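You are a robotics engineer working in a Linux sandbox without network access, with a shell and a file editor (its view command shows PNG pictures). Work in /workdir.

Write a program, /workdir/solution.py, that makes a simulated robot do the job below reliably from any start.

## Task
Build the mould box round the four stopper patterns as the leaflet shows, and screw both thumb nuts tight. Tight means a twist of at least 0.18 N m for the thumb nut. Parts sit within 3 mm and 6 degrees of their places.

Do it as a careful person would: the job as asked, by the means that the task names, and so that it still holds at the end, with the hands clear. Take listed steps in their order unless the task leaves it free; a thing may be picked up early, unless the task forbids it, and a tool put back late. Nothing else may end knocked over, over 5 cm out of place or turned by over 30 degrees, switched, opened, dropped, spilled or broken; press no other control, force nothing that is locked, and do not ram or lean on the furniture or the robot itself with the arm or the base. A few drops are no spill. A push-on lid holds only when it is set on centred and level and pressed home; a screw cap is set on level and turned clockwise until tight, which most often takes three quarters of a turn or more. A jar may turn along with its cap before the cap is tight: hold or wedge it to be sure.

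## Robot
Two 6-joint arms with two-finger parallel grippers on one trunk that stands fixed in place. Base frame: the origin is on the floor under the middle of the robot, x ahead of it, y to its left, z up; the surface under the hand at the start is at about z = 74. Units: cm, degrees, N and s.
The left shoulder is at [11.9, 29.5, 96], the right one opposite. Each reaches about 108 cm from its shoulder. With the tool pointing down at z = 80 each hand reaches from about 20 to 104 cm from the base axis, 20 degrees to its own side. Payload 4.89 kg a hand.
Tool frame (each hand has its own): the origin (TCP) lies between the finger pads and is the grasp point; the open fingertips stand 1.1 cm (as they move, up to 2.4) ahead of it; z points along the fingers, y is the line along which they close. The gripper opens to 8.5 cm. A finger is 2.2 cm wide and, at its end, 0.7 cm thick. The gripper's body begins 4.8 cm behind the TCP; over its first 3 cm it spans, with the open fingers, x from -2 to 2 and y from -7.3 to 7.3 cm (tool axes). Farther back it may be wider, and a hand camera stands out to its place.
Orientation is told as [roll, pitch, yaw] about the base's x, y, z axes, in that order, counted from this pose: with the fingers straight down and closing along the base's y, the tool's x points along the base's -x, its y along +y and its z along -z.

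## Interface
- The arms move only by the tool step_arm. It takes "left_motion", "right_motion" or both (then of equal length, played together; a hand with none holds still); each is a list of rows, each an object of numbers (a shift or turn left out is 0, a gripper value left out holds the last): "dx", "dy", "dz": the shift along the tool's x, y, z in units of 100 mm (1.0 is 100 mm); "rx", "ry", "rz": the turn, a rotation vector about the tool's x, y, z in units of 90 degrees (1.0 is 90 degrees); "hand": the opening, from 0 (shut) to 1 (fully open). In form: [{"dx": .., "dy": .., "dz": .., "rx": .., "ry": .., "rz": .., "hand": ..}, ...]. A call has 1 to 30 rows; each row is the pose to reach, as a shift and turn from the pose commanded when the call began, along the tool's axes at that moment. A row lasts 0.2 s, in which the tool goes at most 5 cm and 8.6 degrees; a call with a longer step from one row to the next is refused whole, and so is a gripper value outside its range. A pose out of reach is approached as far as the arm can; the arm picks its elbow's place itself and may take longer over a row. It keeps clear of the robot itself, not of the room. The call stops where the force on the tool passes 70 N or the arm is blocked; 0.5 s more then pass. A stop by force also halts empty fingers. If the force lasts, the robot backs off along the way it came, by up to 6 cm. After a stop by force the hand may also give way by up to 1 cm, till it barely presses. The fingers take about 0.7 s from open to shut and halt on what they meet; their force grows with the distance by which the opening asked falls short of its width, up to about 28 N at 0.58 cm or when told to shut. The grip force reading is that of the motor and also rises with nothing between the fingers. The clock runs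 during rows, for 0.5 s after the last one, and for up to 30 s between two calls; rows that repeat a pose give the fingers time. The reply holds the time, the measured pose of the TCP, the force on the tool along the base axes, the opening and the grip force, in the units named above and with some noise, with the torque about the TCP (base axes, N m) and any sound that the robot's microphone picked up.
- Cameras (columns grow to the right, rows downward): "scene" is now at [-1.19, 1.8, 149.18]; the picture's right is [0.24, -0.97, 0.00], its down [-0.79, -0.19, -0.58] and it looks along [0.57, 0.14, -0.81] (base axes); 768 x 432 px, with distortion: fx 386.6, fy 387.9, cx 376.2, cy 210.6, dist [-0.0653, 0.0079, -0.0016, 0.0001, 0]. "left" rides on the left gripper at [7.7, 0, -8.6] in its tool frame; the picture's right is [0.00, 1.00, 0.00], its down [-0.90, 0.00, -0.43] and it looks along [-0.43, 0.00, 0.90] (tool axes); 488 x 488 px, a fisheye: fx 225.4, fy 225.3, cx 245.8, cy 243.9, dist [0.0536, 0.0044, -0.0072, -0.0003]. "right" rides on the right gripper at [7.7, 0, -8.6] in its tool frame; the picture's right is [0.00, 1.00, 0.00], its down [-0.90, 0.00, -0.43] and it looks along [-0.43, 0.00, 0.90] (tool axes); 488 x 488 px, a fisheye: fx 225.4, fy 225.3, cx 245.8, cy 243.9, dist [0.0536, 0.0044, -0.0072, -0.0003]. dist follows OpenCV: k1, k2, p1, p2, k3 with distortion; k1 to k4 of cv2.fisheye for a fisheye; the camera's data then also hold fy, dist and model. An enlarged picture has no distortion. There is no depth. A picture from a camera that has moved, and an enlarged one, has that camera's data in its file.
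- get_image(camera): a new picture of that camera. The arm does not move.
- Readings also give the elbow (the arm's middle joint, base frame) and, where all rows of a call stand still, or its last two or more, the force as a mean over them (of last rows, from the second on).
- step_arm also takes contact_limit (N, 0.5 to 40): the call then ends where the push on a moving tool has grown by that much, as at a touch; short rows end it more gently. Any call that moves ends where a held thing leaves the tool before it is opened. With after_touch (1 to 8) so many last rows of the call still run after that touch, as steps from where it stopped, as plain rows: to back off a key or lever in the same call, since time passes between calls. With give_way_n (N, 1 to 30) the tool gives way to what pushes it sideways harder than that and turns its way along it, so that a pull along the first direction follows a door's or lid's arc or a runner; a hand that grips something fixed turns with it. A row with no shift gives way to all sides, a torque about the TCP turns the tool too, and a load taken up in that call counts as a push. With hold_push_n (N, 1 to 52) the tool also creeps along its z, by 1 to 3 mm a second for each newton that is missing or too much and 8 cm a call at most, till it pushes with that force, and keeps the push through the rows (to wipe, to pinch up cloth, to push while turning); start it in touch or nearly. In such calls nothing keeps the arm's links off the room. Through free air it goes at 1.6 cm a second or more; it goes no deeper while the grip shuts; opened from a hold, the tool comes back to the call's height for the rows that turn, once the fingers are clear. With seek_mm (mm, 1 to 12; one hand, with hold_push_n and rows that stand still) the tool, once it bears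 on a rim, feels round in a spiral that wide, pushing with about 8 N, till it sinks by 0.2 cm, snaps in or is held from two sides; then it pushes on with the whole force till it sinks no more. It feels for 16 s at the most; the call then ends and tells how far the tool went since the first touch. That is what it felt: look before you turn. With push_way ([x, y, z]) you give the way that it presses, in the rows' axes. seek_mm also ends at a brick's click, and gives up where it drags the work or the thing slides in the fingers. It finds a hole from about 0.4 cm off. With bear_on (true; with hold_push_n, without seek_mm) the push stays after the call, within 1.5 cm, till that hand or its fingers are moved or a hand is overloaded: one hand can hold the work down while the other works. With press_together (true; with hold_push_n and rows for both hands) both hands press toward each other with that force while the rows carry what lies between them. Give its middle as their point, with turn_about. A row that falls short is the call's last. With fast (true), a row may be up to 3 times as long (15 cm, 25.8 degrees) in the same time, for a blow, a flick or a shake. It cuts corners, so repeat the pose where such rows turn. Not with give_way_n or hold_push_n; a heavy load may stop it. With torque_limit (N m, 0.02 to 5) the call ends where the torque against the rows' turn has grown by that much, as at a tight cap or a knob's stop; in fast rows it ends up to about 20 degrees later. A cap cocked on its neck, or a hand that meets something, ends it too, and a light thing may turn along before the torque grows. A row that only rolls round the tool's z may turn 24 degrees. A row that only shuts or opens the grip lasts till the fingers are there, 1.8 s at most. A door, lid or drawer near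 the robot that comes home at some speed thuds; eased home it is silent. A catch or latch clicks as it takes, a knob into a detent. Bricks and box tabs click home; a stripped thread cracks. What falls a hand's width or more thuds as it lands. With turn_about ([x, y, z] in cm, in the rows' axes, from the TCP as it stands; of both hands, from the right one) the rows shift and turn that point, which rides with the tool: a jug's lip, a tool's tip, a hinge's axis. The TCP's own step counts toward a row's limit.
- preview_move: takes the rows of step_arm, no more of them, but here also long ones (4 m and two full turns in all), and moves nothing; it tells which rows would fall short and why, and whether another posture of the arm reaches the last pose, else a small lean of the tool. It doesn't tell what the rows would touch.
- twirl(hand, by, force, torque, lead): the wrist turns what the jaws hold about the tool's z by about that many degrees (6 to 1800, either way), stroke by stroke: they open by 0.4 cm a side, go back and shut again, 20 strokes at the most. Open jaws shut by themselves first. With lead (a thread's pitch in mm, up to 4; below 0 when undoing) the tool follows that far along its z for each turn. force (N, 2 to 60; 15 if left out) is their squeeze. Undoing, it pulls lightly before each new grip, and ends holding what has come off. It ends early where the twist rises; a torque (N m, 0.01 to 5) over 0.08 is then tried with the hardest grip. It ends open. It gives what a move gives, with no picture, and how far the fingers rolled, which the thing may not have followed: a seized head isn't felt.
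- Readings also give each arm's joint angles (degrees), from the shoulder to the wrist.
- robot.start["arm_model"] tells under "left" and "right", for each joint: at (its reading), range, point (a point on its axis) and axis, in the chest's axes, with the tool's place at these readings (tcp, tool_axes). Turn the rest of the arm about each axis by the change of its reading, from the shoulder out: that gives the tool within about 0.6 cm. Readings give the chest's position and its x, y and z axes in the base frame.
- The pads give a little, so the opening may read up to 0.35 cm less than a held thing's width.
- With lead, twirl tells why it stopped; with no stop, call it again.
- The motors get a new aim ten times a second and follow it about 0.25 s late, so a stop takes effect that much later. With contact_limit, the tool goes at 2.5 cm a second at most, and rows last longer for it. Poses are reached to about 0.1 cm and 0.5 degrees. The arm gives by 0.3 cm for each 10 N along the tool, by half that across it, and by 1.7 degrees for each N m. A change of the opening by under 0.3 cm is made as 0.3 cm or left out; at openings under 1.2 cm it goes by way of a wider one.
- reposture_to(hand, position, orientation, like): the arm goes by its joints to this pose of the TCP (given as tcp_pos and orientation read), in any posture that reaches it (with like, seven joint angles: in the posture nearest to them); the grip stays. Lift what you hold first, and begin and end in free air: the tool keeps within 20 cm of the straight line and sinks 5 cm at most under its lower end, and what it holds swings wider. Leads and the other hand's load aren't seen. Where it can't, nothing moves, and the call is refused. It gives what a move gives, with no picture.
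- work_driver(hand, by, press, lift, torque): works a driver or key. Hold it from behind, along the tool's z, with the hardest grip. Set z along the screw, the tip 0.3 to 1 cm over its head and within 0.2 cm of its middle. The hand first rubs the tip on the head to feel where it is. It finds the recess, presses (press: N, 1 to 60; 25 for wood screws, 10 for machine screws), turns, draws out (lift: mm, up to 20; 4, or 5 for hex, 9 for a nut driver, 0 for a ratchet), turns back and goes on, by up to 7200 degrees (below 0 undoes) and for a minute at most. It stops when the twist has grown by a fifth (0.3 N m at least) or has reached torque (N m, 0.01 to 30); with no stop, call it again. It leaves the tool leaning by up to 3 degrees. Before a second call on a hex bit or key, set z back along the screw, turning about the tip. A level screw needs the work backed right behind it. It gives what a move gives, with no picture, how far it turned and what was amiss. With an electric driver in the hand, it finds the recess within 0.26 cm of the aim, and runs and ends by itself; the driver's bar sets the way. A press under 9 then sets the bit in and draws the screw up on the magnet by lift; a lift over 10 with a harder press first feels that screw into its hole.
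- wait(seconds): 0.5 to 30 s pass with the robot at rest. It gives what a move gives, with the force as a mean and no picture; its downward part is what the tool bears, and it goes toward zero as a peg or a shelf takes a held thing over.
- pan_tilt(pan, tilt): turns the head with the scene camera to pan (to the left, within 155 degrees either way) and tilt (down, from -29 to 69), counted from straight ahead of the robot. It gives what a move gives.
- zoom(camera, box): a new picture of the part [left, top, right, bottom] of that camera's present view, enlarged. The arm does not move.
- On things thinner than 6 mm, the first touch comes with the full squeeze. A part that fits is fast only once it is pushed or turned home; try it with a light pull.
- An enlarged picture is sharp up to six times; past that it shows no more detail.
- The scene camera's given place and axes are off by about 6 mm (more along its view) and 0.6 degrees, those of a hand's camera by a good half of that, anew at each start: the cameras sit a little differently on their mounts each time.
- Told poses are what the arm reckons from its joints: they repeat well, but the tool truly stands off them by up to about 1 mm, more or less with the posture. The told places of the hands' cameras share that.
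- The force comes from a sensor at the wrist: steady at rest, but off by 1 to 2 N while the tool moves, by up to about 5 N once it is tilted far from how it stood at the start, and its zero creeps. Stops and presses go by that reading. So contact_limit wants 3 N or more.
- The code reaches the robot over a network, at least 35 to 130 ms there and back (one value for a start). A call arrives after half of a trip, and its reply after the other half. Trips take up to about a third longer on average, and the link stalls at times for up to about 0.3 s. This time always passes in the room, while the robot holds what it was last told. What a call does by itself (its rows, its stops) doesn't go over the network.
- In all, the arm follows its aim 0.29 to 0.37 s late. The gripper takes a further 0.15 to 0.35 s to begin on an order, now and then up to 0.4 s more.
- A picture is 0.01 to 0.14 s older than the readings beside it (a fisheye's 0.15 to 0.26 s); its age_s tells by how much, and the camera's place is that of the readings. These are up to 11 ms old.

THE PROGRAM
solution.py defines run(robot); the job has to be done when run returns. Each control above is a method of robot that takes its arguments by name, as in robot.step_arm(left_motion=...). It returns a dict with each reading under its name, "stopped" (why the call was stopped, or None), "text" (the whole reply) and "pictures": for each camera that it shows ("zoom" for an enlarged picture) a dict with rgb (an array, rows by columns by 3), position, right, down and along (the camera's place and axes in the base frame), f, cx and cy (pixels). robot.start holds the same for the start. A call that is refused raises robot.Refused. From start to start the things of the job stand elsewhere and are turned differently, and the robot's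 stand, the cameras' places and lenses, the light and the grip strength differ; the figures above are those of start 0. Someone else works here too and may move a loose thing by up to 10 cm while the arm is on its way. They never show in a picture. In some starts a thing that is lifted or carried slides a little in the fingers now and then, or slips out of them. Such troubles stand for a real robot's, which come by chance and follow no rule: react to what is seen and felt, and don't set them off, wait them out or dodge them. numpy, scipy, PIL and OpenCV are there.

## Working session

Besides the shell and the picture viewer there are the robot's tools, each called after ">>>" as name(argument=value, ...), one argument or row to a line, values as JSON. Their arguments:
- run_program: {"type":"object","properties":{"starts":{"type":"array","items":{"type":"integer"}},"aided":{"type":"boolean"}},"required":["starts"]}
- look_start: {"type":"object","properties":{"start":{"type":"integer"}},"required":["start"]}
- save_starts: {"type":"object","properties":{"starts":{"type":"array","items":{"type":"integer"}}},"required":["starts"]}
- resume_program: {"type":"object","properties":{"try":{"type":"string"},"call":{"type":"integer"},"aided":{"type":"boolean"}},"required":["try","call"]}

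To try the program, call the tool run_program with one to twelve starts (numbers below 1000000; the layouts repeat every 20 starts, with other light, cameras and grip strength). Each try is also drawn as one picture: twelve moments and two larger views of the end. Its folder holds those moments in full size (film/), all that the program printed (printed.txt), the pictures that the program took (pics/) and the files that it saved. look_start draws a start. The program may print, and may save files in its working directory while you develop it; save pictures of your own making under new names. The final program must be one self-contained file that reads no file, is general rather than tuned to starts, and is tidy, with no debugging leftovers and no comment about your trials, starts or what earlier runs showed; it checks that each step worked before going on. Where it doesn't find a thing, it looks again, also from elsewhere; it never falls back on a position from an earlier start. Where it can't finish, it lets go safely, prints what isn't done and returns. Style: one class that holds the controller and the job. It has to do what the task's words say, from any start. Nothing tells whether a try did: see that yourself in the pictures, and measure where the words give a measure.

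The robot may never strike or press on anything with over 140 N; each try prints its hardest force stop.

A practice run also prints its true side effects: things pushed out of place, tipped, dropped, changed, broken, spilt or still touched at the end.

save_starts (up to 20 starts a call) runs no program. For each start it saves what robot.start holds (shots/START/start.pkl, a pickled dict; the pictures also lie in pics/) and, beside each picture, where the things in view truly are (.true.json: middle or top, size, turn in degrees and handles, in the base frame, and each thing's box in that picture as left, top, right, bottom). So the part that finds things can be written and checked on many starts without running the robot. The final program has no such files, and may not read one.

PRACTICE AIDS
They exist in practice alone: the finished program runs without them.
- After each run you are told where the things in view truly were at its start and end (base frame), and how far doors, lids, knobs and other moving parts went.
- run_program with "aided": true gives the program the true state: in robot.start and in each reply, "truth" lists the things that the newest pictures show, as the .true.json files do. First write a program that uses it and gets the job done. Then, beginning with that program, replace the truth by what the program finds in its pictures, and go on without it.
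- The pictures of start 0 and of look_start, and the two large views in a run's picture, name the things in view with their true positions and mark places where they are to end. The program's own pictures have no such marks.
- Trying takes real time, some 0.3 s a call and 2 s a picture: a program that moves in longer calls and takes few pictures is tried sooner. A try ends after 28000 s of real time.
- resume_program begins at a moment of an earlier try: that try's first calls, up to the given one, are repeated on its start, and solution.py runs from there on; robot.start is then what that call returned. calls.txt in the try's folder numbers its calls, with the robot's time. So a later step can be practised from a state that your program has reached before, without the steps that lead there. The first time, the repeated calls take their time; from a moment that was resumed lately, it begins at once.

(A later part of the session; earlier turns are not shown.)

>>> run_program(
  starts=[0,9,10,15,5,17,2,4],
)

```text
start 0: the program ran to its end; ended at 1292 s after 689 calls; force stops 1, the hardest at 98 N; side effects: none; picture: runs/012_start0/film.png
truly, at the start (base frame, cm): mould box base middle [51.1, 14.5, 78.8], turned -59.0 degrees; ball stopper pattern middle [77.2, -24.7, 76.2], turned 127.0 degrees; faceted stopper pattern middle [35.1, -18.2, 76.2], turned -7.0 degrees; pointed stopper pattern middle [35.0, 1.4, 76.5], turned 45.0 degrees; drum stopper pattern middle [64.5, 33.5, 76.0], turned -28.0 degrees; locating dome middle [59.2, -16.6, 74.9], turned -88.0 degrees; locating dome middle [66.5, 4.7, 74.9], turned 164.0 degrees; locating dome middle [65.7, -5.9, 74.9], turned 92.0 degrees; locating dome middle [63.6, -19.4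, 74.9], turned -20.0 degrees; corner post middle [69.5, 58.6, 77.5], turned 11.0 degrees; corner post middle [93.3, 48.5, 77.5], turned 37.0 degrees; corner post middle [67.9, -1.9, 77.5], turned -134.0 degrees; corner post middle [64.8, 46.2, 77.5], turned 126.0 degrees; long wall middle [50.2, 46.4, 77.5], turned -90.0 degrees; long wall middle [54.6, 46.4, 77.5], turned -90.0 degrees; short wall middle [59.0, 51.2, 77.5], turned -90.0 degrees
truly, at the end (base frame, cm): mould box base middle [51.1, 14.5, 78.8], turned -59.0 degrees; ball stopper pattern middle [48.5, 18.9, 78.0], turned -110.0 degrees; faceted stopper pattern middle [50.3, 16.0, 78.0], turned 30.0 degrees; pointed stopper pattern middle [52.0, 13.1, 78.3], turned 31.0 degrees; drum stopper pattern middle [53.7, 10.1, 77.8], turned -88.0 degrees; locating dome middle [50.5, 10.2, 76.7], turned -71.0 degrees; locating dome middle [47.1, 16.0, 76.7], turned -137.0 degrees; locating dome middle [51.7, 18.7, 76.7], turned -132.0 degrees; locating dome middle [55.2, 12.9, 76.7], turned -20.0 degrees; corner post middle [43.2, 19.7, 78.3], turned 30.0 degrees; corner post middle [50.5, 23.9, 78.3], turned 120.0 degrees; corner post middle [51.9, 5.1, 78.3], turned -150.0 degrees; corner post middle [59.1, 9.3, 78.3], turned 31.0 degrees; long wall middle [51.4, 43.1, 76.0], turned -90.0 degrees; long wall middle [54.9, 46.4, 77.5], turned -90.0 degrees; short wall middle [59.0, 51.2, 77.5], turned -90.0 degrees
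Stopped: row 1 steps farther than a row can; nothing moved
Could not clear away: row 1 steps farther than a row can; nothing moved
Not done: 2 x long wall, 2 x short wall, 1 x clamp bar, 2 x thumb nut, 1 x funnel, tightening the thumb nuts

start 9: the program ran to its end; ended at 1119 s after 618 calls; force stops 0; side effects: none; picture: runs/012_start9/film.png
truly, at the start (base frame, cm): mould box base middle [56.0, 17.3, 78.8], turned 4.0 degrees; ball stopper pattern middle [58.4, -12.0, 76.2], turned 108.0 degrees; faceted stopper pattern middle [81.6, 15.4, 76.2], turned -3.0 degrees; pointed stopper pattern middle [70.6, 5.9, 76.5], turned -32.0 degrees; drum stopper pattern middle [58.1, -0.7, 76.0], turned -24.0 degrees; locating dome middle [75.5, -30.0, 74.9], turned -23.0 degrees; locating dome middle [54.3, -17.9, 74.9], turned -126.0 degrees; locating dome middle [76.4, 7.9, 74.9], turned 150.0 degrees; locating dome middle [75.8, -19.5, 74.9], turned -55.0 degrees; corner post middle [107.3, 43.8, 77.5], turned 159.0 degrees; corner post middle [100.3, 38.8, 77.5], turned 132.0 degrees; corner post middle [87.6, 44.3, 77.5], turned -119.0 degrees; corner post middle [72.4, 51.0, 77.5], turned -147.0 degrees; long wall middle [67.6, 37.1, 77.5], turned -91.0 degrees; long wall middle [72.0, 37.0, 77.5], turned -91.0 degrees; short wall middle [76.5, 41.7, 77.5], turned -91.0 degrees
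truly, at the end (base frame, cm): mould box base middle [56.0, 17.3, 78.8], turned 4.0 degrees; ball stopper pattern middle [50.9, 17.0, 78.0], turned 143.0 degrees; faceted stopper pattern middle [54.3, 17.2, 78.0], turned 49.0 degrees; pointed stopper pattern middle [57.7, 17.4, 78.3], turned -13.0 degrees; drum stopper pattern middle [61.1, 17.6, 77.8], turned 9.0 degrees; locating dome middle [52.8, 14.4, 76.7], turned 71.0 degrees; locating dome middle [52.4, 19.8, 76.7], turned -168.0 degrees; locating dome middle [59.3, 20.3, 76.7], turned 78.0 degrees; locating dome middle [59.6, 14.8, 76.7], turned 38.0 degrees; corner post middle [64.8, 13.7, 78.3], turned -176.0 degrees; corner post middle [47.8, 12.6, 78.3], turned -176.0 degrees; corner post middle [64.2, 22.1, 78.3], turned -86.0 degrees; corner post middle [47.3, 21.0, 78.3], turned -86.0 degrees; long wall middle [56.3, 13.1, 78.8], turned -176.0 degrees; long wall middle [71.9, 36.9, 77.5], turned -91.0 degrees; short wall middle [76.5, 41.7, 77.5], turned -91.0 degrees
Stopped: -17.29918317919037 is not a number from -15 to 15
Could not clear away: -17.31365830567629 is not a number from -15 to 15
Not done: 1 x long wall, 2 x short wall, 1 x clamp bar, 2 x thumb nut, 1 x funnel, tightening the thumb nuts

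start 10: the program ran to its end; ended at 1564 s after 653 calls; force stops 0; side effects: none; picture: runs/012_start10/film.png
truly, at the start (base frame, cm): mould box base middle [71.1, 1.2, 78.8], turned -87.0 degrees; ball stopper pattern middle [53.8, -31.2, 76.2], turned -79.0 degrees; faceted stopper pattern middle [52.9, -38.4, 76.2], turned 161.0 degrees; pointed stopper pattern middle [67.6, -25.7, 76.5], turned -119.0 degrees; drum stopper pattern middle [81.2, -24.7, 76.0], turned 73.0 degrees; locating dome middle [80.3, -14.4, 74.9], turned 17.0 degrees; locating dome middle [81.0, -9.6, 74.9], turned 14.0 degrees; locating dome middle [76.8, -19.2, 74.9], turned -136.0 degrees; corner post middle [103.5, 25.8, 77.5], turned -24.0 degrees; corner post middle [91.1, 30.7, 77.5], turned -82.0 degrees; corner post middle [61.3, 35.2, 77.5], turned -121.0 degrees; corner post middle [58.2, -5.3, 77.5], turned 156.0 degrees; long wall middle [71.2, 29.4, 77.5], turned -110.0 degrees; long wall middle [75.4, 27.9, 77.5], turned -110.0 degrees; short wall middle [81.1, 30.9, 77.5], turned -110.0 degrees; short wall middle [77.9, 21.9, 77.5], turned -110.0 degrees
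truly, at the end (base frame, cm): mould box base middle [71.1, 1.2, 78.8], turned -87.0 degrees; ball stopper pattern middle [70.8, 6.2, 78.0], turned 14.0 degrees; faceted stopper pattern middle [71.0, 2.9, 78.0], turned 47.0 degrees; pointed stopper pattern middle [71.1, -0.5, 78.3], turned -34.0 degrees; drum stopper pattern middle [71.3, -4.0, 77.8], turned -163.0 degrees; locating dome middle [68.5, -2.3, 76.7], turned -71.0 degrees; locating dome middle [73.9, -2.1, 76.7], turned 1.0 degrees; locating dome middle [68.2, 4.4, 76.7], turned -133.0 degrees; corner post middle [74.9, 9.8, 78.3], turned 3.0 degrees; corner post middle [75.7, -7.1, 78.3], turned -88.0 degrees; corner post middle [66.5, 9.4, 78.3], turned -88.0 degrees; corner post middle [67.3, -7.5, 78.3], turned 93.0 degrees; long wall middle [75.3, 1.3, 78.8], turned 93.0 degrees; long wall middle [66.9, 0.9, 78.8], turned 93.0 degrees; short wall middle [71.5, -7.3, 78.8], turned -177.0 degrees; short wall middle [70.7, 9.6, 78.8], turned -177.0 degrees
The mould box is built and both thumb nuts are tight.

start 15: the program ran to its end; ended at 1340 s after 769 calls; force stops 0; side effects: none; picture: runs/012_start15/film.png
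truly, at the start (base frame, cm): mould box base middle [49.6, 12.5, 78.8], turned -83.0 degrees; ball stopper pattern middle [62.9, 9.0, 76.2], turned 175.0 degrees; faceted stopper pattern middle [71.6, -4.2, 76.2], turned 123.0 degrees; pointed stopper pattern middle [63.9, -21.1, 76.5], turned 72.0 degrees; drum stopper pattern middle [54.8, -33.2, 76.0], turned 87.0 degrees; locating dome middle [37.4, -16.1, 74.9], turned -151.0 degrees; locating dome middle [49.2, -22.2, 74.9], turned 46.0 degrees; locating dome middle [44.8, -12.9, 74.9], turned -8.0 degrees; locating dome middle [68.1, 4.9, 74.9], turned 51.0 degrees; corner post middle [91.9, 49.6, 77.5], turned 89.0 degrees; corner post middle [78.7, 45.5, 77.5], turned 122.0 degrees; corner post middle [42.3, 30.7, 77.5], turned -166.0 degrees; corner post middle [69.7, 22.2, 77.5], turned 171.0 degrees; long wall middle [63.1, 40.4, 77.5], turned -98.0 degrees; long wall middle [67.4, 39.8, 77.5], turned -98.0 degrees; short wall middle [72.4, 43.9, 77.5], turned -98.0 degrees
truly, at the end (base frame, cm): mould box base middle [49.6, 12.5, 78.8], turned -83.0 degrees; ball stopper pattern middle [48.9, 17.6, 78.0], turned 107.0 degrees; faceted stopper pattern middle [49.3, 14.2, 78.0], turned 97.0 degrees; pointed stopper pattern middle [49.8, 10.8, 78.3], turned -160.0 degrees; drum stopper pattern middle [50.2, 7.4, 77.8], turned -146.0 degrees; locating dome middle [52.6, 9.5, 76.7], turned -159.0 degrees; locating dome middle [51.8, 16.3, 76.7], turned 38.0 degrees; locating dome middle [47.3, 8.8, 76.7], turned 44.0 degrees; locating dome middle [46.4, 15.6, 76.7], turned 73.0 degrees; corner post middle [54.8, 4.6, 78.3], turned 97.0 degrees; corner post middle [46.4, 3.6, 78.3], turned 97.0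 degrees; corner post middle [52.7, 21.5, 78.3], turned -173.0 degrees; corner post middle [44.4, 20.4, 78.3], turned -173.0 degrees; long wall middle [45.4, 11.9, 78.8], turned 97.0 degrees; long wall middle [64.8, 11.7, 74.2], turned 145.0 degrees; short wall middle [54.3, 8.8, 78.8], turned 97.0 degrees
Stopped: row 1 steps farther than a row can; nothing moved
Could not clear away: the right arm was stopped on its way: it fell short
Not done: 2 x short wall, 1 x clamp bar, 2 x thumb nut, 1 x funnel, tightening the thumb nuts

start 5: the program ran to its end; ended at 1498 s after 639 calls; force stops 0; side effects: none; picture: runs/012_start5/film.png
truly, at the start (base frame, cm): mould box base middle [60.5, 3.6, 78.8], turned 154.0 degrees; ball stopper pattern middle [85.2, -26.9, 76.2], turned -108.0 degrees; faceted stopper pattern middle [65.4, -23.7, 76.2], turned 83.0 degrees; pointed stopper pattern middle [57.0, -33.4, 76.5], turned 106.0 degrees; drum stopper pattern middle [65.9, -17.3, 76.0], turned -128.0 degrees; locating dome middle [71.1, -14.3, 74.9], turned -162.0 degrees; locating dome middle [98.4, -32.4, 74.9], turned -142.0 degrees; locating dome middle [82.0, -14.5, 74.9], turned 86.0 degrees; locating dome middle [72.1, -33.7, 74.9], turned 105.0 degrees; corner post middle [82.3, 14.9, 77.5], turned -164.0 degrees; corner post middle [57.0, 19.4, 77.5], turned 36.0 degrees; corner post middle [81.8, 41.2, 77.5], turned -19.0 degrees; corner post middle [78.9, -2.8, 77.5], turned 101.0 degrees; long wall middle [68.8, 27.0, 77.5], turned -90.0 degrees; long wall middle [73.2, 27.0, 77.5], turned -90.0 degrees; short wall middle [77.6, 31.8, 77.5], turned -90.0 degrees
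truly, at the end (base frame, cm): mould box base middle [60.4, 3.5, 78.8], turned 154.0 degrees; ball stopper pattern middle [64.9, 1.3, 78.0], turned 152.0 degrees; faceted stopper pattern middle [61.9, 2.8, 78.0], turned 19.0 degrees; pointed stopper pattern middle [58.8, 4.2, 78.3], turned 81.0 degrees; drum stopper pattern middle [55.8, 5.8, 77.8], turned -169.0 degrees; locating dome middle [56.1, 2.5, 76.7], turned -113.0 degrees; locating dome middle [58.5, 7.4, 76.7], turned -138.0 degrees; locating dome middle [64.6, 4.4, 76.7], turned 136.0 degrees; locating dome middle [62.3, -0.5, 76.7], turned 169.0 degrees; corner post middle [69.9, 3.6, 78.3], turned -116.0 degrees; corner post middle [66.2, -4.0, 78.3], turned 64.0 degrees; corner post middle [54.6, 11.0, 78.3], turned -116.0 degrees; corner post middle [50.9, 3.4, 78.3], turned 155.0 degrees; long wall middle [62.3, 7.2, 78.8], turned -26.0 degrees; long wall middle [58.6, -0.3, 78.8], turned 154.0 degrees; short wall middle [52.7, 7.2, 78.8], turned -116.0 degrees
The mould box is built and both thumb nuts are tight.

start 17: the program ran to its end; ended at 1017 s after 601 calls; force stops 0; side effects: none; picture: runs/012_start17/film.png
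truly, at the start (base frame, cm): mould box base middle [67.0, 19.5, 78.8], turned -90.0 degrees; ball stopper pattern middle [95.4, -7.5, 76.2], turned 70.0 degrees; faceted stopper pattern middle [51.4, 25.8, 76.2], turned -107.0 degrees; pointed stopper pattern middle [80.4, -5.1, 76.5], turned -115.0 degrees; drum stopper pattern middle [51.4, 5.3, 76.0], turned 134.0 degrees; locating dome middle [72.9, -7.4, 74.9], turned 159.0 degrees; locating dome middle [53.0, 16.9, 74.9], turned -169.0 degrees; locating dome middle [57.6, -9.0, 74.9], turned -178.0 degrees; locating dome middle [82.8, 3.9, 74.9], turned 72.0 degrees; corner post middle [76.3, 28.0, 77.5], turned -10.0 degrees; corner post middle [52.4, 41.8, 77.5], turned -139.0 degrees; corner post middle [98.7, 49.4, 77.5], turned -19.0 degrees; corner post middle [56.2, 29.3, 77.5], turned -174.0 degrees; long wall middle [66.2, 47.0, 77.5], turned -103.0 degrees; long wall middle [70.5, 46.0, 77.5], turned -103.0 degrees; short wall middle [75.8, 49.7, 77.5], turned -103.0 degrees
truly, at the end (base frame, cm): mould box base middle [67.0, 19.5, 78.8], turned -90.0 degrees; ball stopper pattern middle [67.0, 24.6, 78.0], turned -19.0 degrees; faceted stopper pattern middle [67.0, 21.2, 78.0], turned 180.0 degrees; pointed stopper pattern middle [67.0, 17.8, 78.3], turned 110.0 degrees; drum stopper pattern middle [67.0, 14.4, 77.8], turned 74.0 degrees; locating dome middle [64.3, 16.1, 76.7], turned -172.0 degrees; locating dome middle [64.3, 22.9, 76.7], turned -154.0 degrees; locating dome middle [69.7, 16.1, 76.7], turned -149.0 degrees; locating dome middle [69.7, 22.9, 76.7], turned 102.0 degrees; corner post middle [61.9, 11.0, 78.6], turned 0.0 degrees; corner post middle [71.2, 11.0, 78.3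], turned 180.0 degrees; corner post middle [71.2, 28.0, 78.3], turned 0.0 degrees; corner post middle [62.8, 28.0, 78.3], turned 180.0 degrees; long wall middle [71.3, 19.5, 78.8], turned 90.0 degrees; long wall middle [63.6, 11.0, 83.9], turned -179.0 degrees; short wall middle [61.9, 15.1, 78.7], turned 89.0 degrees
Stopped: 15.489807079290523 is not a number from -15 to 15
Could not clear away: 15.489807079290523 is not a number from -15 to 15
Not done: 2 x short wall, 1 x clamp bar, 2 x thumb nut, 1 x funnel, tightening the thumb nuts

start 2: the program ran to its end; ended at 719 s after 429 calls; force stops 0; side effects: none; picture: runs/012_start2/film.png
truly, at the start (base frame, cm): mould box base middle [58.6, 4.9, 78.8], turned -9.0 degrees; ball stopper pattern middle [86.6, -19.1, 76.2], turned -20.0 degrees; faceted stopper pattern middle [79.3, -14.8, 76.2], turned -47.0 degrees; pointed stopper pattern middle [63.6, -22.6, 76.5], turned 24.0 degrees; drum stopper pattern middle [70.6, -32.2, 76.0], turned -136.0 degrees; locating dome middle [95.6, -29.9, 74.9], turned 9.0 degrees; locating dome middle [59.7, -28.4, 74.9], turned 24.0 degrees; locating dome middle [53.5, -31.3, 74.9], turned 95.0 degrees; corner post middle [92.2, 29.7, 77.5], turned -67.0 degrees; corner post middle [97.6, 28.0, 77.5], turned 109.0 degrees; corner post middle [77.7, -4.0, 77.5], turned -116.0 degrees; corner post middle [77.1, 10.4, 77.5], turned -62.0 degrees; long wall middle [56.0, 33.9, 77.5], turned -102.0 degrees; long wall middle [60.3, 33.0, 77.5], turned -102.0 degrees; short wall middle [65.6, 36.8, 77.5], turned -102.0 degrees; short wall middle [63.7, 27.4, 77.5], turned -102.0 degrees
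truly, at the end (base frame, cm): mould box base middle [58.6, 4.9, 78.8], turned -9.0 degrees; ball stopper pattern middle [53.6, 5.8, 78.0], turned -59.0 degrees; faceted stopper pattern middle [56.9, 5.2, 78.0], turned -54.0 degrees; pointed stopper pattern middle [60.3, 4.6, 78.3], turned 13.0 degrees; drum stopper pattern middle [63.7, 4.1, 77.8], turned -165.0 degrees; locating dome middle [62.4, 7.0, 76.7], turned 130.0 degrees; locating dome middle [61.5, 1.7, 76.7], turned 48.0 degrees; locating dome middle [54.8, 2.7, 76.7], turned 107.0 degrees; locating dome middle [62.6, 2.7, 76.5], turned -112.0 degrees; corner post middle [92.2, 29.7, 77.5], turned -67.0 degrees; corner post middle [97.6, 28.0, 77.5], turned 109.0 degrees; corner post middle [77.7, -4.0, 77.5], turned -116.0 degrees; corner post middle [77.1, 10.4, 77.5], turned -62.0 degrees; long wall middle [56.0, 33.9, 77.5], turned -102.0 degrees; long wall middle [60.3, 33.0, 77.5], turned -102.0 degrees; short wall middle [65.6, 36.8, 77.5], turned -102.0 degrees
Stopped: row 1 steps farther than a row can; nothing moved
Could not clear away: 15.407463952087738 is not a number from -15 to 15
Not done: 1 x locating dome, 4 x corner post, 2 x long wall, 2 x short wall, 1 x clamp bar, 2 x thumb nut, 1 x funnel, tightening the thumb nuts

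start 4: the program ran to its end; ended at 2369 s after 1001 calls; force stops 2, the hardest at 70 N; side effects: none; picture: runs/012_start4/film.png
truly, at the start (base frame, cm): mould box base middle [67.0, 14.5, 78.8], turned -90.0 degrees; ball stopper pattern middle [63.4, -26.0, 76.2], turned 3.0 degrees; faceted stopper pattern middle [50.9, 17.7, 76.2], turned -168.0 degrees; pointed stopper pattern middle [59.7, -1.6, 76.5], turned -158.0 degrees; drum stopper pattern middle [80.5, -9.0, 76.0], turned 69.0 degrees; locating dome middle [81.4, -1.2, 74.9], turned 103.0 degrees; locating dome middle [68.2, -16.9, 74.9], turned 20.0 degrees; locating dome middle [74.8, -1.8, 74.9], turned 72.0 degrees; locating dome middle [87.5, -17.5, 74.9], turned -84.0 degrees; corner post middle [95.9, 45.8, 77.5], turned -136.0 degrees; corner post middle [51.4, 33.3, 77.5], turned 70.0 degrees; corner post middle [76.4, 5.8, 77.5], turned -178.0 degrees; corner post middle [86.7, 41.8, 77.5], turned 158.0 degrees; long wall middle [68.0, 40.4, 77.5], turned -78.0 degrees; long wall middle [72.3, 41.3, 77.5], turned -78.0 degrees; short wall middle [75.6, 46.9, 77.5], turned -78.0 degrees
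truly, at the end (base frame, cm): mould box base middle [66.9, 14.5, 78.8], turned -90.0 degrees; ball stopper pattern middle [66.9, 19.6, 78.0], turned 92.0 degrees; faceted stopper pattern middle [67.0, 16.3, 78.0], turned -180.0 degrees; pointed stopper pattern middle [66.9, 12.9, 78.3], turned -159.0 degrees; drum stopper pattern middle [67.0, 9.4, 77.8], turned 126.0 degrees; locating dome middle [69.6, 17.9, 76.7], turned -138.0 degrees; locating dome middle [64.2, 11.1, 76.7], turned 10.0 degrees; locating dome middle [64.2, 17.9, 76.7], turned 147.0 degrees; locating dome middle [69.6, 11.1, 76.7], turned -84.0 degrees; corner post middle [71.2, 23.1, 78.3], turned -180.0 degrees; corner post middle [62.8, 6.0, 78.3], turned 91.0 degrees; corner post middle [62.8, 23.1, 78.3], turned 180.0 degrees; corner post middle [71.1, 6.0, 78.3], turned 89.0 degrees; long wall middle [62.8, 14.6, 78.8], turned 90.0 degrees; long wall middle [71.2, 14.6, 78.8], turned -90.0 degrees; short wall middle [67.0, 23.0, 78.8], turned -180.0 degrees
The mould box is built and both thumb nuts are tight.
```

```bash
cd /workdir && ls && wc -l src/*.py && ls runs | tail -20 && cat dev/sum.sh
```

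```text
build.sh
dev
pics
runs
shots
solution.py
src
src_v1
start0
view
  942 src/a_core.py
  710 src/b_job.py
   53 src/dev.py
 1705 total
007_start32
007_start35
007_start36
009_start0
010_start2
010_start3
010_start4
010_start6
011_start11
011_start3
011_start7
011_start8
012_start0
012_start10
012_start15
012_start17
012_start2
012_start4
012_start5
012_start9
#!/bin/bash
# per-seat summary, only seats with something of note
for r in /workdir/runs/$1*; do echo "## $(basename $r) $(grep END $r/log.txt | cut -c1-60)"; python - $r/log.txt "$2" <<'P'
import sys,re
t=open(sys.argv[1]).read(); full=sys.argv[2]=='all'
for sec in t.split('===== ')[1:]:
    L=sec.split('\n'); out=[]
    for l in L[1:]:
        if l.startswith('touch'): out.append('t'+l.split()[2])
        elif l.startswith('sought'): out.append('SEEK'+l.split()[2])
        elif l.startswith('pressed'): out.append('p'+l.split()[2])
        elif l.startswith(('turned','twirled')): out.append(l[:2]+l.split()[2])
        elif l.startswith('SLIDE'): out.append('SLIDE'+l[6:])
        elif l.startswith('TROUBLE'): out.append('TROUBLE '+re.sub(r'.*Error\(','',l[8:])[-48:])
        elif l.startswith('located'): w=l.split(']',1)[1]; out.append('LOC'+w)
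        elif l.startswith('plate again'): out.append('PLATE'+l[11:])
        elif l.startswith('plan'):
            m=re.search(r'(left|right) (\S+) pitch (\S+) slant (\S+) edge (\S+) steps (\S+) room (\S+) cost (\S+) direct (\S+)',l)
            if m[4]!='0' or m[9]=='False' or float(m[7])<.5: out.append(f'PLAN({m[1][0]} {m[2]} p{float(m[3]):.0f} s{m[4]} {"edge " if m[5]=="True" else ""}room{m[7]} {m[9][0]})')
        elif 'fit seated' in l:
            m=re.search(r' d (\S+) .* sup (\S+)',l)
            if full or float(m[2])<.7 or max(abs(float(x)) for x in m[1][1:-1].split(','))>.2: out.append(f'SEAT{m[1]}{m[2]}')
        elif 'twirl ' in l and L[0].startswith('tighten'): m=re.search(r'twirl (\S+) (\S+) \S+,(\S+)\].*?(STOP .*)? ?rolled (\S+)',l); out.append(f'[{m[1]} {m[2]} z{m[3]} r{m[5]} {(m[4] or "")[5:]}]'.replace('the twist at the wrist rose to the torque asked for','TQ'))
        elif 'heard' in l: out.append(l[l.index('heard'):])
        elif 'Error' in l and not l.startswith(' '): out.append('EXC '+l)
    s=' '.join(out)
    if full or re.search('[A-Z]{3}|heard|tu',s): print(' ',L[0][:9],s)
P
done
```

```bash
cd /workdir && sed -n 1,420p src/a_core.py
```

```text
"""Builds the mould box of the leaflet with two arms and their hand cameras.

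Lengths are in cm and angles in degrees. A pose is a 4 x 4 matrix. A part's own
frame has its origin in the middle of its foot and z upward, as it is built in.
"""
from collections import Counter
from functools import lru_cache
from itertools import combinations, product, takewhile
from types import SimpleNamespace

import cv2
import numpy as np
from scipy import ndimage
from scipy.optimize import least_squares
from scipy.spatial import ConvexHull
from scipy.spatial.transform import Rotation

# ---------------------------------------------------------------------- geometry

UP = np.array([0.0, 0.0, 1.0])
TOOL_DOWN = np.diag([-1.0, 1.0, -1.0])


def turn(vector):
    return Rotation.from_rotvec(np.asarray(vector, float), degrees=True).as_matrix()


def turn_vector(matrix):
    return Rotation.from_matrix(matrix[:3, :3]).as_rotvec(degrees=True)


def pose(place=(0, 0, 0), axes=np.eye(3)):
    matrix = np.eye(4)
    matrix[:3, :3], matrix[:3, 3] = axes, place
    return matrix


def upright(x, y, z, yaw=0.0):
    return pose((x, y, z), turn((0, 0, yaw)))


def nudge(step):
    """The pose of a shift (first three numbers) and a rotation vector (last three)."""
    return pose(step[:3], turn(step[3:]))


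def step_of(frame):
    return np.r_[frame[:3, 3], turn_vector(frame)]


def raised(frame, height):
    return pose(height * UP) @ frame


def inverse(frame):
    return pose(-frame[:3, :3].T @ frame[:3, 3], frame[:3, :3].T)


def carry(frame, points):
    return np.asarray(points, float) @ frame[:3, :3].T + frame[:3, 3]


def yaw_of(frame):
    return np.degrees(np.arctan2(frame[1, 0], frame[0, 0]))


def tilt_of(frame):
    return np.degrees(np.arccos(np.clip(frame[2, 2], -1, 1)))


def wrap(angle, period=360.0):
    return (angle + period / 2) % period - period / 2


def gap(first, second):
    """The distance of two poses, seen from above."""
    return float(np.hypot(*(first[:2, 3] - second[:2, 3])))


def circle(radius, z, x=0.0, y=0.0, count=40):
    angle = np.linspace(0, 2 * np.pi, count, endpoint=False)
    return np.c_[x + radius * np.cos(angle), y + radius * np.sin(angle), np.full(count, z)]


def rectangle(half_x, half_y, z, x=0.0, y=0.0):
    return np.array([(x + i * half_x, y + j * half_y, z)
                     for i, j in ((1, 1), (-1, 1), (-1, -1), (1, -1))], float)


def lathe(profile, x=0.0, y=0.0, count=40):
    """The corners of a convex body of revolution, from its (radius, z) profile."""
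    return np.vstack([circle(radius, z, x, y, count) for radius, z in profile])


def block(half_x, half_y, low, high, x=0.0, y=0.0, bevel=0.0):
    levels = [(0, low), (0, high)] if not bevel else [
        (bevel, low), (0, low + bevel), (0, high - bevel), (bevel, high)]
    return np.vstack([rectangle(half_x - cut, half_y - cut, z, x, y) for cut, z in levels])


# ---------------------------------------------------------------------- the kit

TABLE = 74.0
DECK = 1.8                          # the top of the base plate, over its foot
QUARTERS = ((1, 1), (-1, 1), (-1, -1), (1, -1))
RING_X = (-5.1, -1.7, 1.7, 5.1)
DOME_PINS = [(3.4 * i, 2.72 * j) for i, j in QUARTERS]
POCKET_X, POCKET_Y, POCKET_DEPTH = 8.5, 4.2, 1.0
POCKETS = [(POCKET_X * i, POCKET_Y * j) for i, j in QUARTERS]
STUD_X, STUD_TOP = 11.2, 9.7
WALL_HEIGHT, BAR_HEIGHT = 6.0, 1.0
SHANK = lathe([(1.06, 0), (1.06, 1.9)])


def shape(name, colour, solids, marks=(), fold=0, foot=0.0, pinch=(0, 0, 0), rests=(0, 87)):
    """A kind of part, made of convex solids and of closed lines on its top and bottom faces.

    After fold degrees it looks the same again (0 if round), and it is laid out foot cm over
    the table. pinch tells how wide it is where it is gripped, how high up that is, and how
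    far the fingertips reach past there. rests are the tilts at which it may lie after a fall."""
    corners = np.vstack(solids)
    half, height = np.abs(corners[:, :2]).max(0), corners[:, 2].max()
    return SimpleNamespace(name=name, colour=colour, solids=solids, corners=corners, marks=list(marks), fold=fold,
                           foot=foot, rests=rests, width=pinch[0], waist=pinch[1], bite=pinch[2], half=half,
                           height=height, size=max(half[0], height / 2), flat=fold == 180, ends_alike=fold >= 90)


def wall(name, half, pinch):
    return shape(name, "white", [block(half, 0.205, 0, WALL_HEIGHT)], fold=180, foot=0.5, pinch=pinch,
                 marks=[rectangle(half, 0.205, z) for z in (0, WALL_HEIGHT)], rests=(0, 20, 38, 54, 67, 79, 90))


def octagon(profile):
    return lathe(profile, count=8) @ turn((0, 0, 22.5))


PLATE = shape("base plate", "white", [block(12.785, 6.78, DECK - 0.01, DECK)], fold=180, marks=(
    [circle(1.33, DECK, x) for x in RING_X] + [rectangle(1.15, 1.15, DECK, x, y) for x, y in POCKETS]))
STUDS = shape("studs", "white", [lathe([(0.3, DECK), (0.3, STUD_TOP)], i * STUD_X, count=12) for i in (-1, 1)])
PATTERNS = {
    "red": shape("ball pattern", "red", pinch=(2.72, 3.05, 1.1), solids=[SHANK, lathe(
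        [(1.38 * np.sin(a), 3.05 + 1.38 * np.cos(a)) for a in np.linspace(0.05, 2.6, 16)])]),
    "yellow": shape("faceted pattern", "yellow", pinch=(2.6, 3.05, 1.1), fold=45, marks=[octagon([(0.71, 4.45)])],
                    solids=[SHANK, octagon([(1.0, 1.9), (1.43, 2.53), (1.43, 3.59), (0.71, 4.45)])],
                    rests=(0, 87, 180)),
    "green": shape("pointed pattern", "green", pinch=(2.62, 2.7, 1.1), solids=[SHANK, lathe(
        [(1.0, 1.9), (1.23, 2.15), (1.32, 2.6), (1.2, 3.2), (0.95, 3.8), (0.18, 5.03)])]),
    "blue": shape("drum pattern", "blue", pinch=(2.68, 2.8, 1.1), rests=(0, 87, 180), solids=[SHANK, lathe(
        [(1.06, 1.85), (1.35, 2.0), (1.35, 3.52), (1.16, 3.91)])]),
}
DOME = shape("locating dome", "yellow", pinch=(1.38, 0.75, 0.45), rests=(0, 90), solids=[lathe(
    [(0.68, 0)] + [(0.68 * np.cos(a), 1.19 + 0.58 * np.sin(a)) for a in np.linspace(0, 1.5, 7)])])
POST = shape("corner post", "black", pinch=(2.0, 5.7, 1.2), fold=90, rests=(0, 90), solids=[
    block(0.5, 0.5, 0, 7.0)] + [block(0.375, 0.375, 0, 7.0, 0.625 * i, 0.625 * j, bevel=0.15) for i, j in QUARTERS])
LONG_WALL = wall("long wall", 7.91, pinch=(0.4, 4.9, 1.1))
SHORT_WALL = wall("short wall", 3.61, pinch=(0.4, 5.3, 0.7))
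WALLS = (LONG_WALL, SHORT_WALL)
BAR = shape("clamp bar", "blue", [block(12.79, 1.405, 0, BAR_HEIGHT)], pinch=(2.8, 0.5, 0.8), fold=180, foot=1.2,
            marks=[circle(radius, z, x) for z in (0, BAR_HEIGHT) for radius, x in
                   ((0.7, 0), (0.48, -STUD_X), (0.48, STUD_X))], rests=(0, 45, 90))
NUT = shape("thumb nut", "yellow", pinch=(2.72, 0.9, 0.55), rests=(0, 90, 180),
            marks=[circle(0.44, 1.39), circle(0.75, 0)],
            solids=[lathe([(0.75, 0), (0.75, 0.39)]), lathe([(1.41, 0.39), (1.41, 1.32), (1.34, 1.39)])])
FUNNEL = shape("funnel", "orange", pinch=(4.38, 3.75, 1.0), rests=(0, 62, 180), marks=[circle(2.07, 4.24)],
               solids=[lathe([(0.51, 0), (0.51, 1.3)]), lathe([(0.7, 1.3), (2.2, 3.23), (2.2, 4.24)])])
RACK = shape("rack", "table", [block(10.0, 6.4, 0, 1.9)], fold=180)
LOOSE_KINDS = [BAR, LONG_WALL, SHORT_WALL, FUNNEL, *PATTERNS.values(), NUT, POST, DOME]


def placed(kind, frame):
    return [carry(frame, solid) for solid in kind.solids]


def middle_of(kind, frame):
    return carry(frame, (0, 0, kind.height / 2))


def heights(kind, frame):
    return carry(frame, kind.corners)[:, 2]


def turned(kind, vector):
    """A turn about the part's middle, in its own frame."""
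    return pose((0, 0, kind.height / 2), turn(vector)) @ pose((0, 0, -kind.height / 2))


def on_table(kind, frame):
    return raised(frame, TABLE - heights(kind, frame).min())


def is_home(kind, place, frame):
    """Whether a part's pose is within the allowed distance and tilt of its place."""
    return (np.linalg.norm(middle_of(kind, place) - middle_of(kind, frame)) < 0.28
            and tilt_of(inverse(place) @ frame) < 5)


def make_seats(colours):
    """The places on the plate in the leaflet's order, given the colours of its rings.

    A seat's pose is that of the gripped part, with the fingers closing along its y. It may
    be turned by the turns. The part is caught depth cm over it, the hand keeps aside of
    the part's axis by that much along the plate's y, and it may lean if it is roomy."""
    def seat(kind, x, y, z, depth, yaw=0.0, turns=(0, 180), aside=0.0, roomy=False):
        return SimpleNamespace(kind=kind, pose=upright(x, y, z, yaw), depth=depth, turns=turns,
                               aside=aside, roomy=roomy, filled=False)

    rim = DECK + WALL_HEIGHT
    top = rim + BAR_HEIGHT
    return ([seat(PATTERNS[colour], x, 0, DECK, 1.05, 22.5 * (colour == "yellow"))
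             for colour, x in zip(colours, RING_X)]
            + [seat(DOME, x, y, DECK, 0.7, 90, aside=0.4 * np.sign(y)) for x, y in DOME_PINS]
            + [seat(POST, x, y, DECK - POCKET_DEPTH, POCKET_DEPTH, turns=range(0, 360, 90)) for x, y in POCKETS]
            + [seat(LONG_WALL, 0, i * POCKET_Y, DECK, WALL_HEIGHT, roomy=True) for i in (-1, 1)]
            + [seat(SHORT_WALL, i * POCKET_X, 0, DECK, WALL_HEIGHT, 90, roomy=True) for i in (-1, 1)]
            + [seat(BAR, 0, 0, rim, STUD_TOP - rim, roomy=True)]
            + [seat(NUT, i * STUD_X, 0, top, STUD_TOP - top, turns=range(0, 360, 30)) for i in (-1, 1)]
            + [seat(FUNNEL, 0, 0, top - 1.3, 1.3, turns=range(0, 360, 30), roomy=True)])


# ---------------------------------------------------------------------- the arms

SIDES = {"left": 1, "right": -1}
WIDE_OPEN = 8.5
MOUNT = pose((7.68, 0, -8.555), turn((0, -25.54, 0)) @ turn((0, 0, 90)))     # a hand's camera, as told


def other_side(side):
    return "left" if side == "right" else "right"


def tip_reach(opening):
    """How far the fingertips stand ahead of the TCP."""
    return float(np.interp(opening, (0.5, 1.45, 2.65, 4.43, 6.05, 8.53), (2.44, 2.42, 2.38, 2.19, 1.87, 1.07)))


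def finger_solids(opening):
    """Pads, their backs and the linkages, in the tool frame."""
    tip, inner, solids = tip_reach(opening), opening / 2, []
    for side in (-1, 1):
        linkage = [(1.5, inner, tip - 3.8), (1.5, inner + 1.4, tip - 3.7), (1.3, inner + 3.3, tip - 4.3),
                   (1.9, inner / 2, -3.6), (1.3, 7.0, -7.0), (1.5, 6.8, -8.2), (2.0, 0.5, -8.2)]
        solids += [block(1.1, 0.35, tip - 3.8, tip, y=side * (inner + 0.35)),
                   block(0.8, 0.35, tip - 4.2, tip - 0.6, y=side * (inner + 1.05)),
                   np.array([(i * x, side * y, z) for x, y, z in linkage for i in (-1, 1)])]
    return solids


PALM = block(1.5, 2.0, -8.0, -4.6)
HAND_BODY = [PALM, lathe([(3.8, -22.0), (3.8, -10.0)], count=12),
             block(1.3, 1.8, -12.0, -8.2, x=-4.3), block(1.8, 1.4, -12.0, -8.2, x=8.1)]


def edge_points(solid, spacing=1.0):
    """Points along the edges of a convex solid."""
    edges = {tuple(sorted(pair)) for face in ConvexHull(solid).simplices for pair in combinations(face, 2)}
    points = np.vstack([np.linspace(solid[i], solid[j], int(np.linalg.norm(solid[i] - solid[j]) / spacing) + 2)
                        for i, j in edges])
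    return points[np.unique(np.round(points / (0.6 * spacing)), axis=0, return_index=True)[1]]


@lru_cache(maxsize=None)
def hand_points(opening):
    return np.vstack([edge_points(solid, 0.9) for solid in finger_solids(opening)]
                     + [edge_points(solid, 2.5) for solid in HAND_BODY])


def hand_pose(place, yaw, lean=0.0):
    """The tool pointing down, with its fingertips swung ahead about their closing line by lean."""
    return pose(place, turn((0, 0, yaw)) @ turn((0, -lean, 0)) @ TOOL_DOWN)


def posture(side, tool):
    """How the arm stands with the tool at a pose: what is left of its reach and of its wrist's
    roll, the tool's yaw counted on from the arm's heading, and the wrist's joints."""
    shoulder = np.array([6.0, 42.0 * SIDES[side], 96.0])
    wrist = tool[:3, 3] - 24.2 * tool[:3, 2]
    out = wrist - shoulder
    heading = np.arctan2(out[1], out[0]) + SIDES[side] * np.arcsin(13.4 / max(np.hypot(*out[:2]), 13.4))
    across = np.array([-np.sin(heading), np.cos(heading), 0.0])
    link = np.cross(tool[:3, 2], across)
    link /= np.linalg.norm(link)
    forearm = wrist - 10 * link + 13.4 * SIDES[side] * across
    span = np.linalg.norm(forearm - shoulder)
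    roll = np.degrees(np.arccos(np.clip(-link @ tool[:3, 0], -1, 1)))
    twist = wrap(np.degrees(np.arctan2(-tool[0, 1], tool[1, 1]) - heading))
    return SimpleNamespace(reach=min(81.7 - span, span - 21), roll=175 - max(roll, abs(twist)),
                           yaw=np.degrees(heading) + twist, joints=np.array([wrist, wrist - 10 * link, forearm]))


def reachable(side, tool):
    arm = posture(side, tool)
    return arm.reach > 1.0 and arm.roll > 8


def strain(side, tool):
    """A cost that rises as the arm nears its limits or reaches across to the other side."""
    arm = posture(side, tool)
    return (2 * ramp(arm.reach, 8, 1) + ramp(arm.roll, 60, 8) + 0.2 * ramp(arm.roll, 175, 60)
            + 3 * ramp(tool[1, 3] * SIDES[side], 0, -45))


def crowding(room):
    """A cost that rises as the room round the hand shrinks."""
    return float(np.interp(room, (-3, 0, 0.4, 1.0, 2.0), (60, 25, 8, 1.5, 0)))


def pulled_in(side, tool):
    """The pose, shifted toward the shoulder as far as the arm's reach calls for."""
    inward = np.array([6.0, 42.0 * SIDES[side], tool[2, 3]]) - tool[:3, 3]
    for _ in range(4):
        short = 0.9 - posture(side, tool).reach
        if short < 0.01 or np.linalg.norm(inward) < 50:
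            break
        tool = pose(short * inward / np.linalg.norm(inward)) @ tool
    return tool


def between(side, start, goal, stride=4.0):
    """Poses from start to goal, a row apart, that keep the wrist's roll within its range."""
    yaws = [posture(side, tool).yaw for tool in (start, goal)]
    swings = [turn_vector(turn((0, 0, -yaw)) @ tool[:3, :3] @ TOOL_DOWN) for yaw, tool in zip(yaws, (start, goal))]
    shift, swing = goal[:3, 3] - start[:3, 3], swings[1] - swings[0]
    count = int(max(np.linalg.norm(shift) / stride, np.hypot(yaws[1] - yaws[0], np.linalg.norm(swing)) / 7.8)) + 1
    return [pose(start[:3, 3] + share * shift, turn((0, 0, yaws[0] + share * (yaws[1] - yaws[0])))
                 @ turn(swings[0] + share * swing) @ TOOL_DOWN) for share in np.arange(1, count + 1) / count]


def route(side, start, goal, z, back):
    """Poses that go up to the level z, across (back cm nearer to the robot) and down to the goal."""
    high = [raised(tool, max(z - tool[2, 3], 0)) for tool in (start, goal)]
    near = [pose((-np.clip(tool[0, 3] - 60, 0, back), 0, 0)) @ tool for tool in high]
    corners = [start, high[0], near[0], near[1], high[1], goal]
    return [pulled_in(side, tool) for first, second in zip(corners, corners[1:])
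            if second is goal or not np.allclose(first, second) for tool in between(side, first, second)]


# ---------------------------------------------------------------------- grips


def pinch_pose(kind, slant, pitch=0.0, aside=0.0):
    """The tool's pose in the frame of a part that it grips.

    Both are tipped about the closing line: the part by pitch, and the tool by slant. A slanting
    hand grips near the pads' lower corner, and a part on its side is gripped well off its foot."""
    corner = 0.7 * np.clip(slant / 30, -1, 1)
    waist = max(kind.waist, 1.1) if 45 < abs(pitch) < 135 else kind.waist
    pad = np.array([corner + aside, 0, tip_reach(kind.width) - kind.bite])
    return hand_pose((0, 0, waist), 0, pitch + slant) @ pose(-pad)


def edge_pinch(kind):
    """The tool's pose in the frame of a flat part that it grips by its long edges, near one end."""
    place = (min(kind.half[0] - 0.7, 5.0), tip_reach(kind.height) - kind.half[1] + 0.05, kind.height / 2)
    return pose(place, turn((90, 0, 0)))


def fingertips(opening):
    return rectangle(1.1, opening / 2 + 0.7, tip_reach(opening))


def grasps(kind, frame):
    """The ways to grip a part where it rests, the handiest first.

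    spin turns its frame so that the fingers close along y, or along z if they take it by its
    edges. steps counts how often it has to be laid down before it can be brought upright."""
    flips = [pose(), turned(kind, (180, 0, 0))][:1 + kind.ends_alike]
    found = []
    for flip, angle in product(flips, range(0, 360, kind.fold or 15)):
        spin = flip @ upright(0, 0, 0, angle)
        up = (frame @ spin)[2, :3]
        if kind.flat and up[1] > 0.6:
            found.append(SimpleNamespace(spin=spin, edgewise=True, width=kind.height, slant=0, pitch=0, steps=1,
                                         cost=12 + 10 * (1 - up[1])))
        if abs(up[1]) < (0.75 if kind.flat else 0.14):
            pitch = np.degrees(np.arctan2(-up[0], up[2]))
            for slant in range(-45, 46, 15):
                steps = int((abs(wrap(pitch + slant)) + 38) // 90)
                found.append(SimpleNamespace(spin=spin, edgewise=False, width=kind.width, slant=slant, pitch=pitch,
                                             steps=steps, cost=12 * steps + abs(slant) / 10 + 10 * up[1] ** 2))
    return sorted(found, key=lambda grasp: grasp.cost)


def squared(kind, frame):
    """The pose that a part takes between the pads: turned about its waist till its y is level, if it nearly is."""
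    if abs(frame[2, 1]) > 0.14:
        return frame
    waist = carry(frame, (0, 0, kind.waist))
    swing = turn(np.degrees(frame[2, 1]) * np.cross(UP, frame[:3, 1]))
    return pose(waist, swing) @ pose(-waist) @ frame


def gripping_pose(kind, frame, grasp, pinch):
    """The part's pose as it is gripped and the tool's, with the fingertips kept off what the part lies on."""
    frame = squared(kind, frame @ grasp.spin)
    ground = heights(kind, frame).min()
    ground = ground if ground > TABLE + 1.5 else TABLE
    sunk = ground + (0.05 if grasp.edgewise else 0.15) - carry(frame @ pinch, fingertips(grasp.width))[:, 2].min()
    return frame, raised(frame @ pinch, max(sunk, 0))


def drawn_back(tool, distance):
    """The tool drawn off a part, as near to straight up as its fingers allow."""
    way = UP - tool[2, 1] * tool[:3, 1]
    return pose(distance * way / way[2]) @ tool


def meeting(kind, giver, taker, grip):
    """Where two slanting hands meet to pass on a flat part that the giver holds by its edges.

    Gives the giver's pose, and the taker's in the frame of the held part."""
    options = []
    for flip, roll, yaw in product((0, 180), (-45, 45), range(0, 360, 15)):
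        side_up = turned(kind, (flip, 0, 0))
        pinch = side_up @ pose((min(edge_pinch(kind)[0, 3] - 4.6, 0), 0, 0)) @ pinch_pose(kind, 0)
        frame = upright(58, 0, TABLE + 28, yaw) @ pose(axes=turn((roll, 0, 0))) @ side_up
        tools = {giver: frame @ inverse(grip), taker: frame @ pinch}
        if all(tool[2, 2] < -0.5 and tool[1, 2] * SIDES[side] < -0.45 and reachable(side, tool)
               for side, tool in tools.items()):
            options.append((sum(strain(side, tool) for side, tool in tools.items()), tools[giver], pinch))
    if not options:
```

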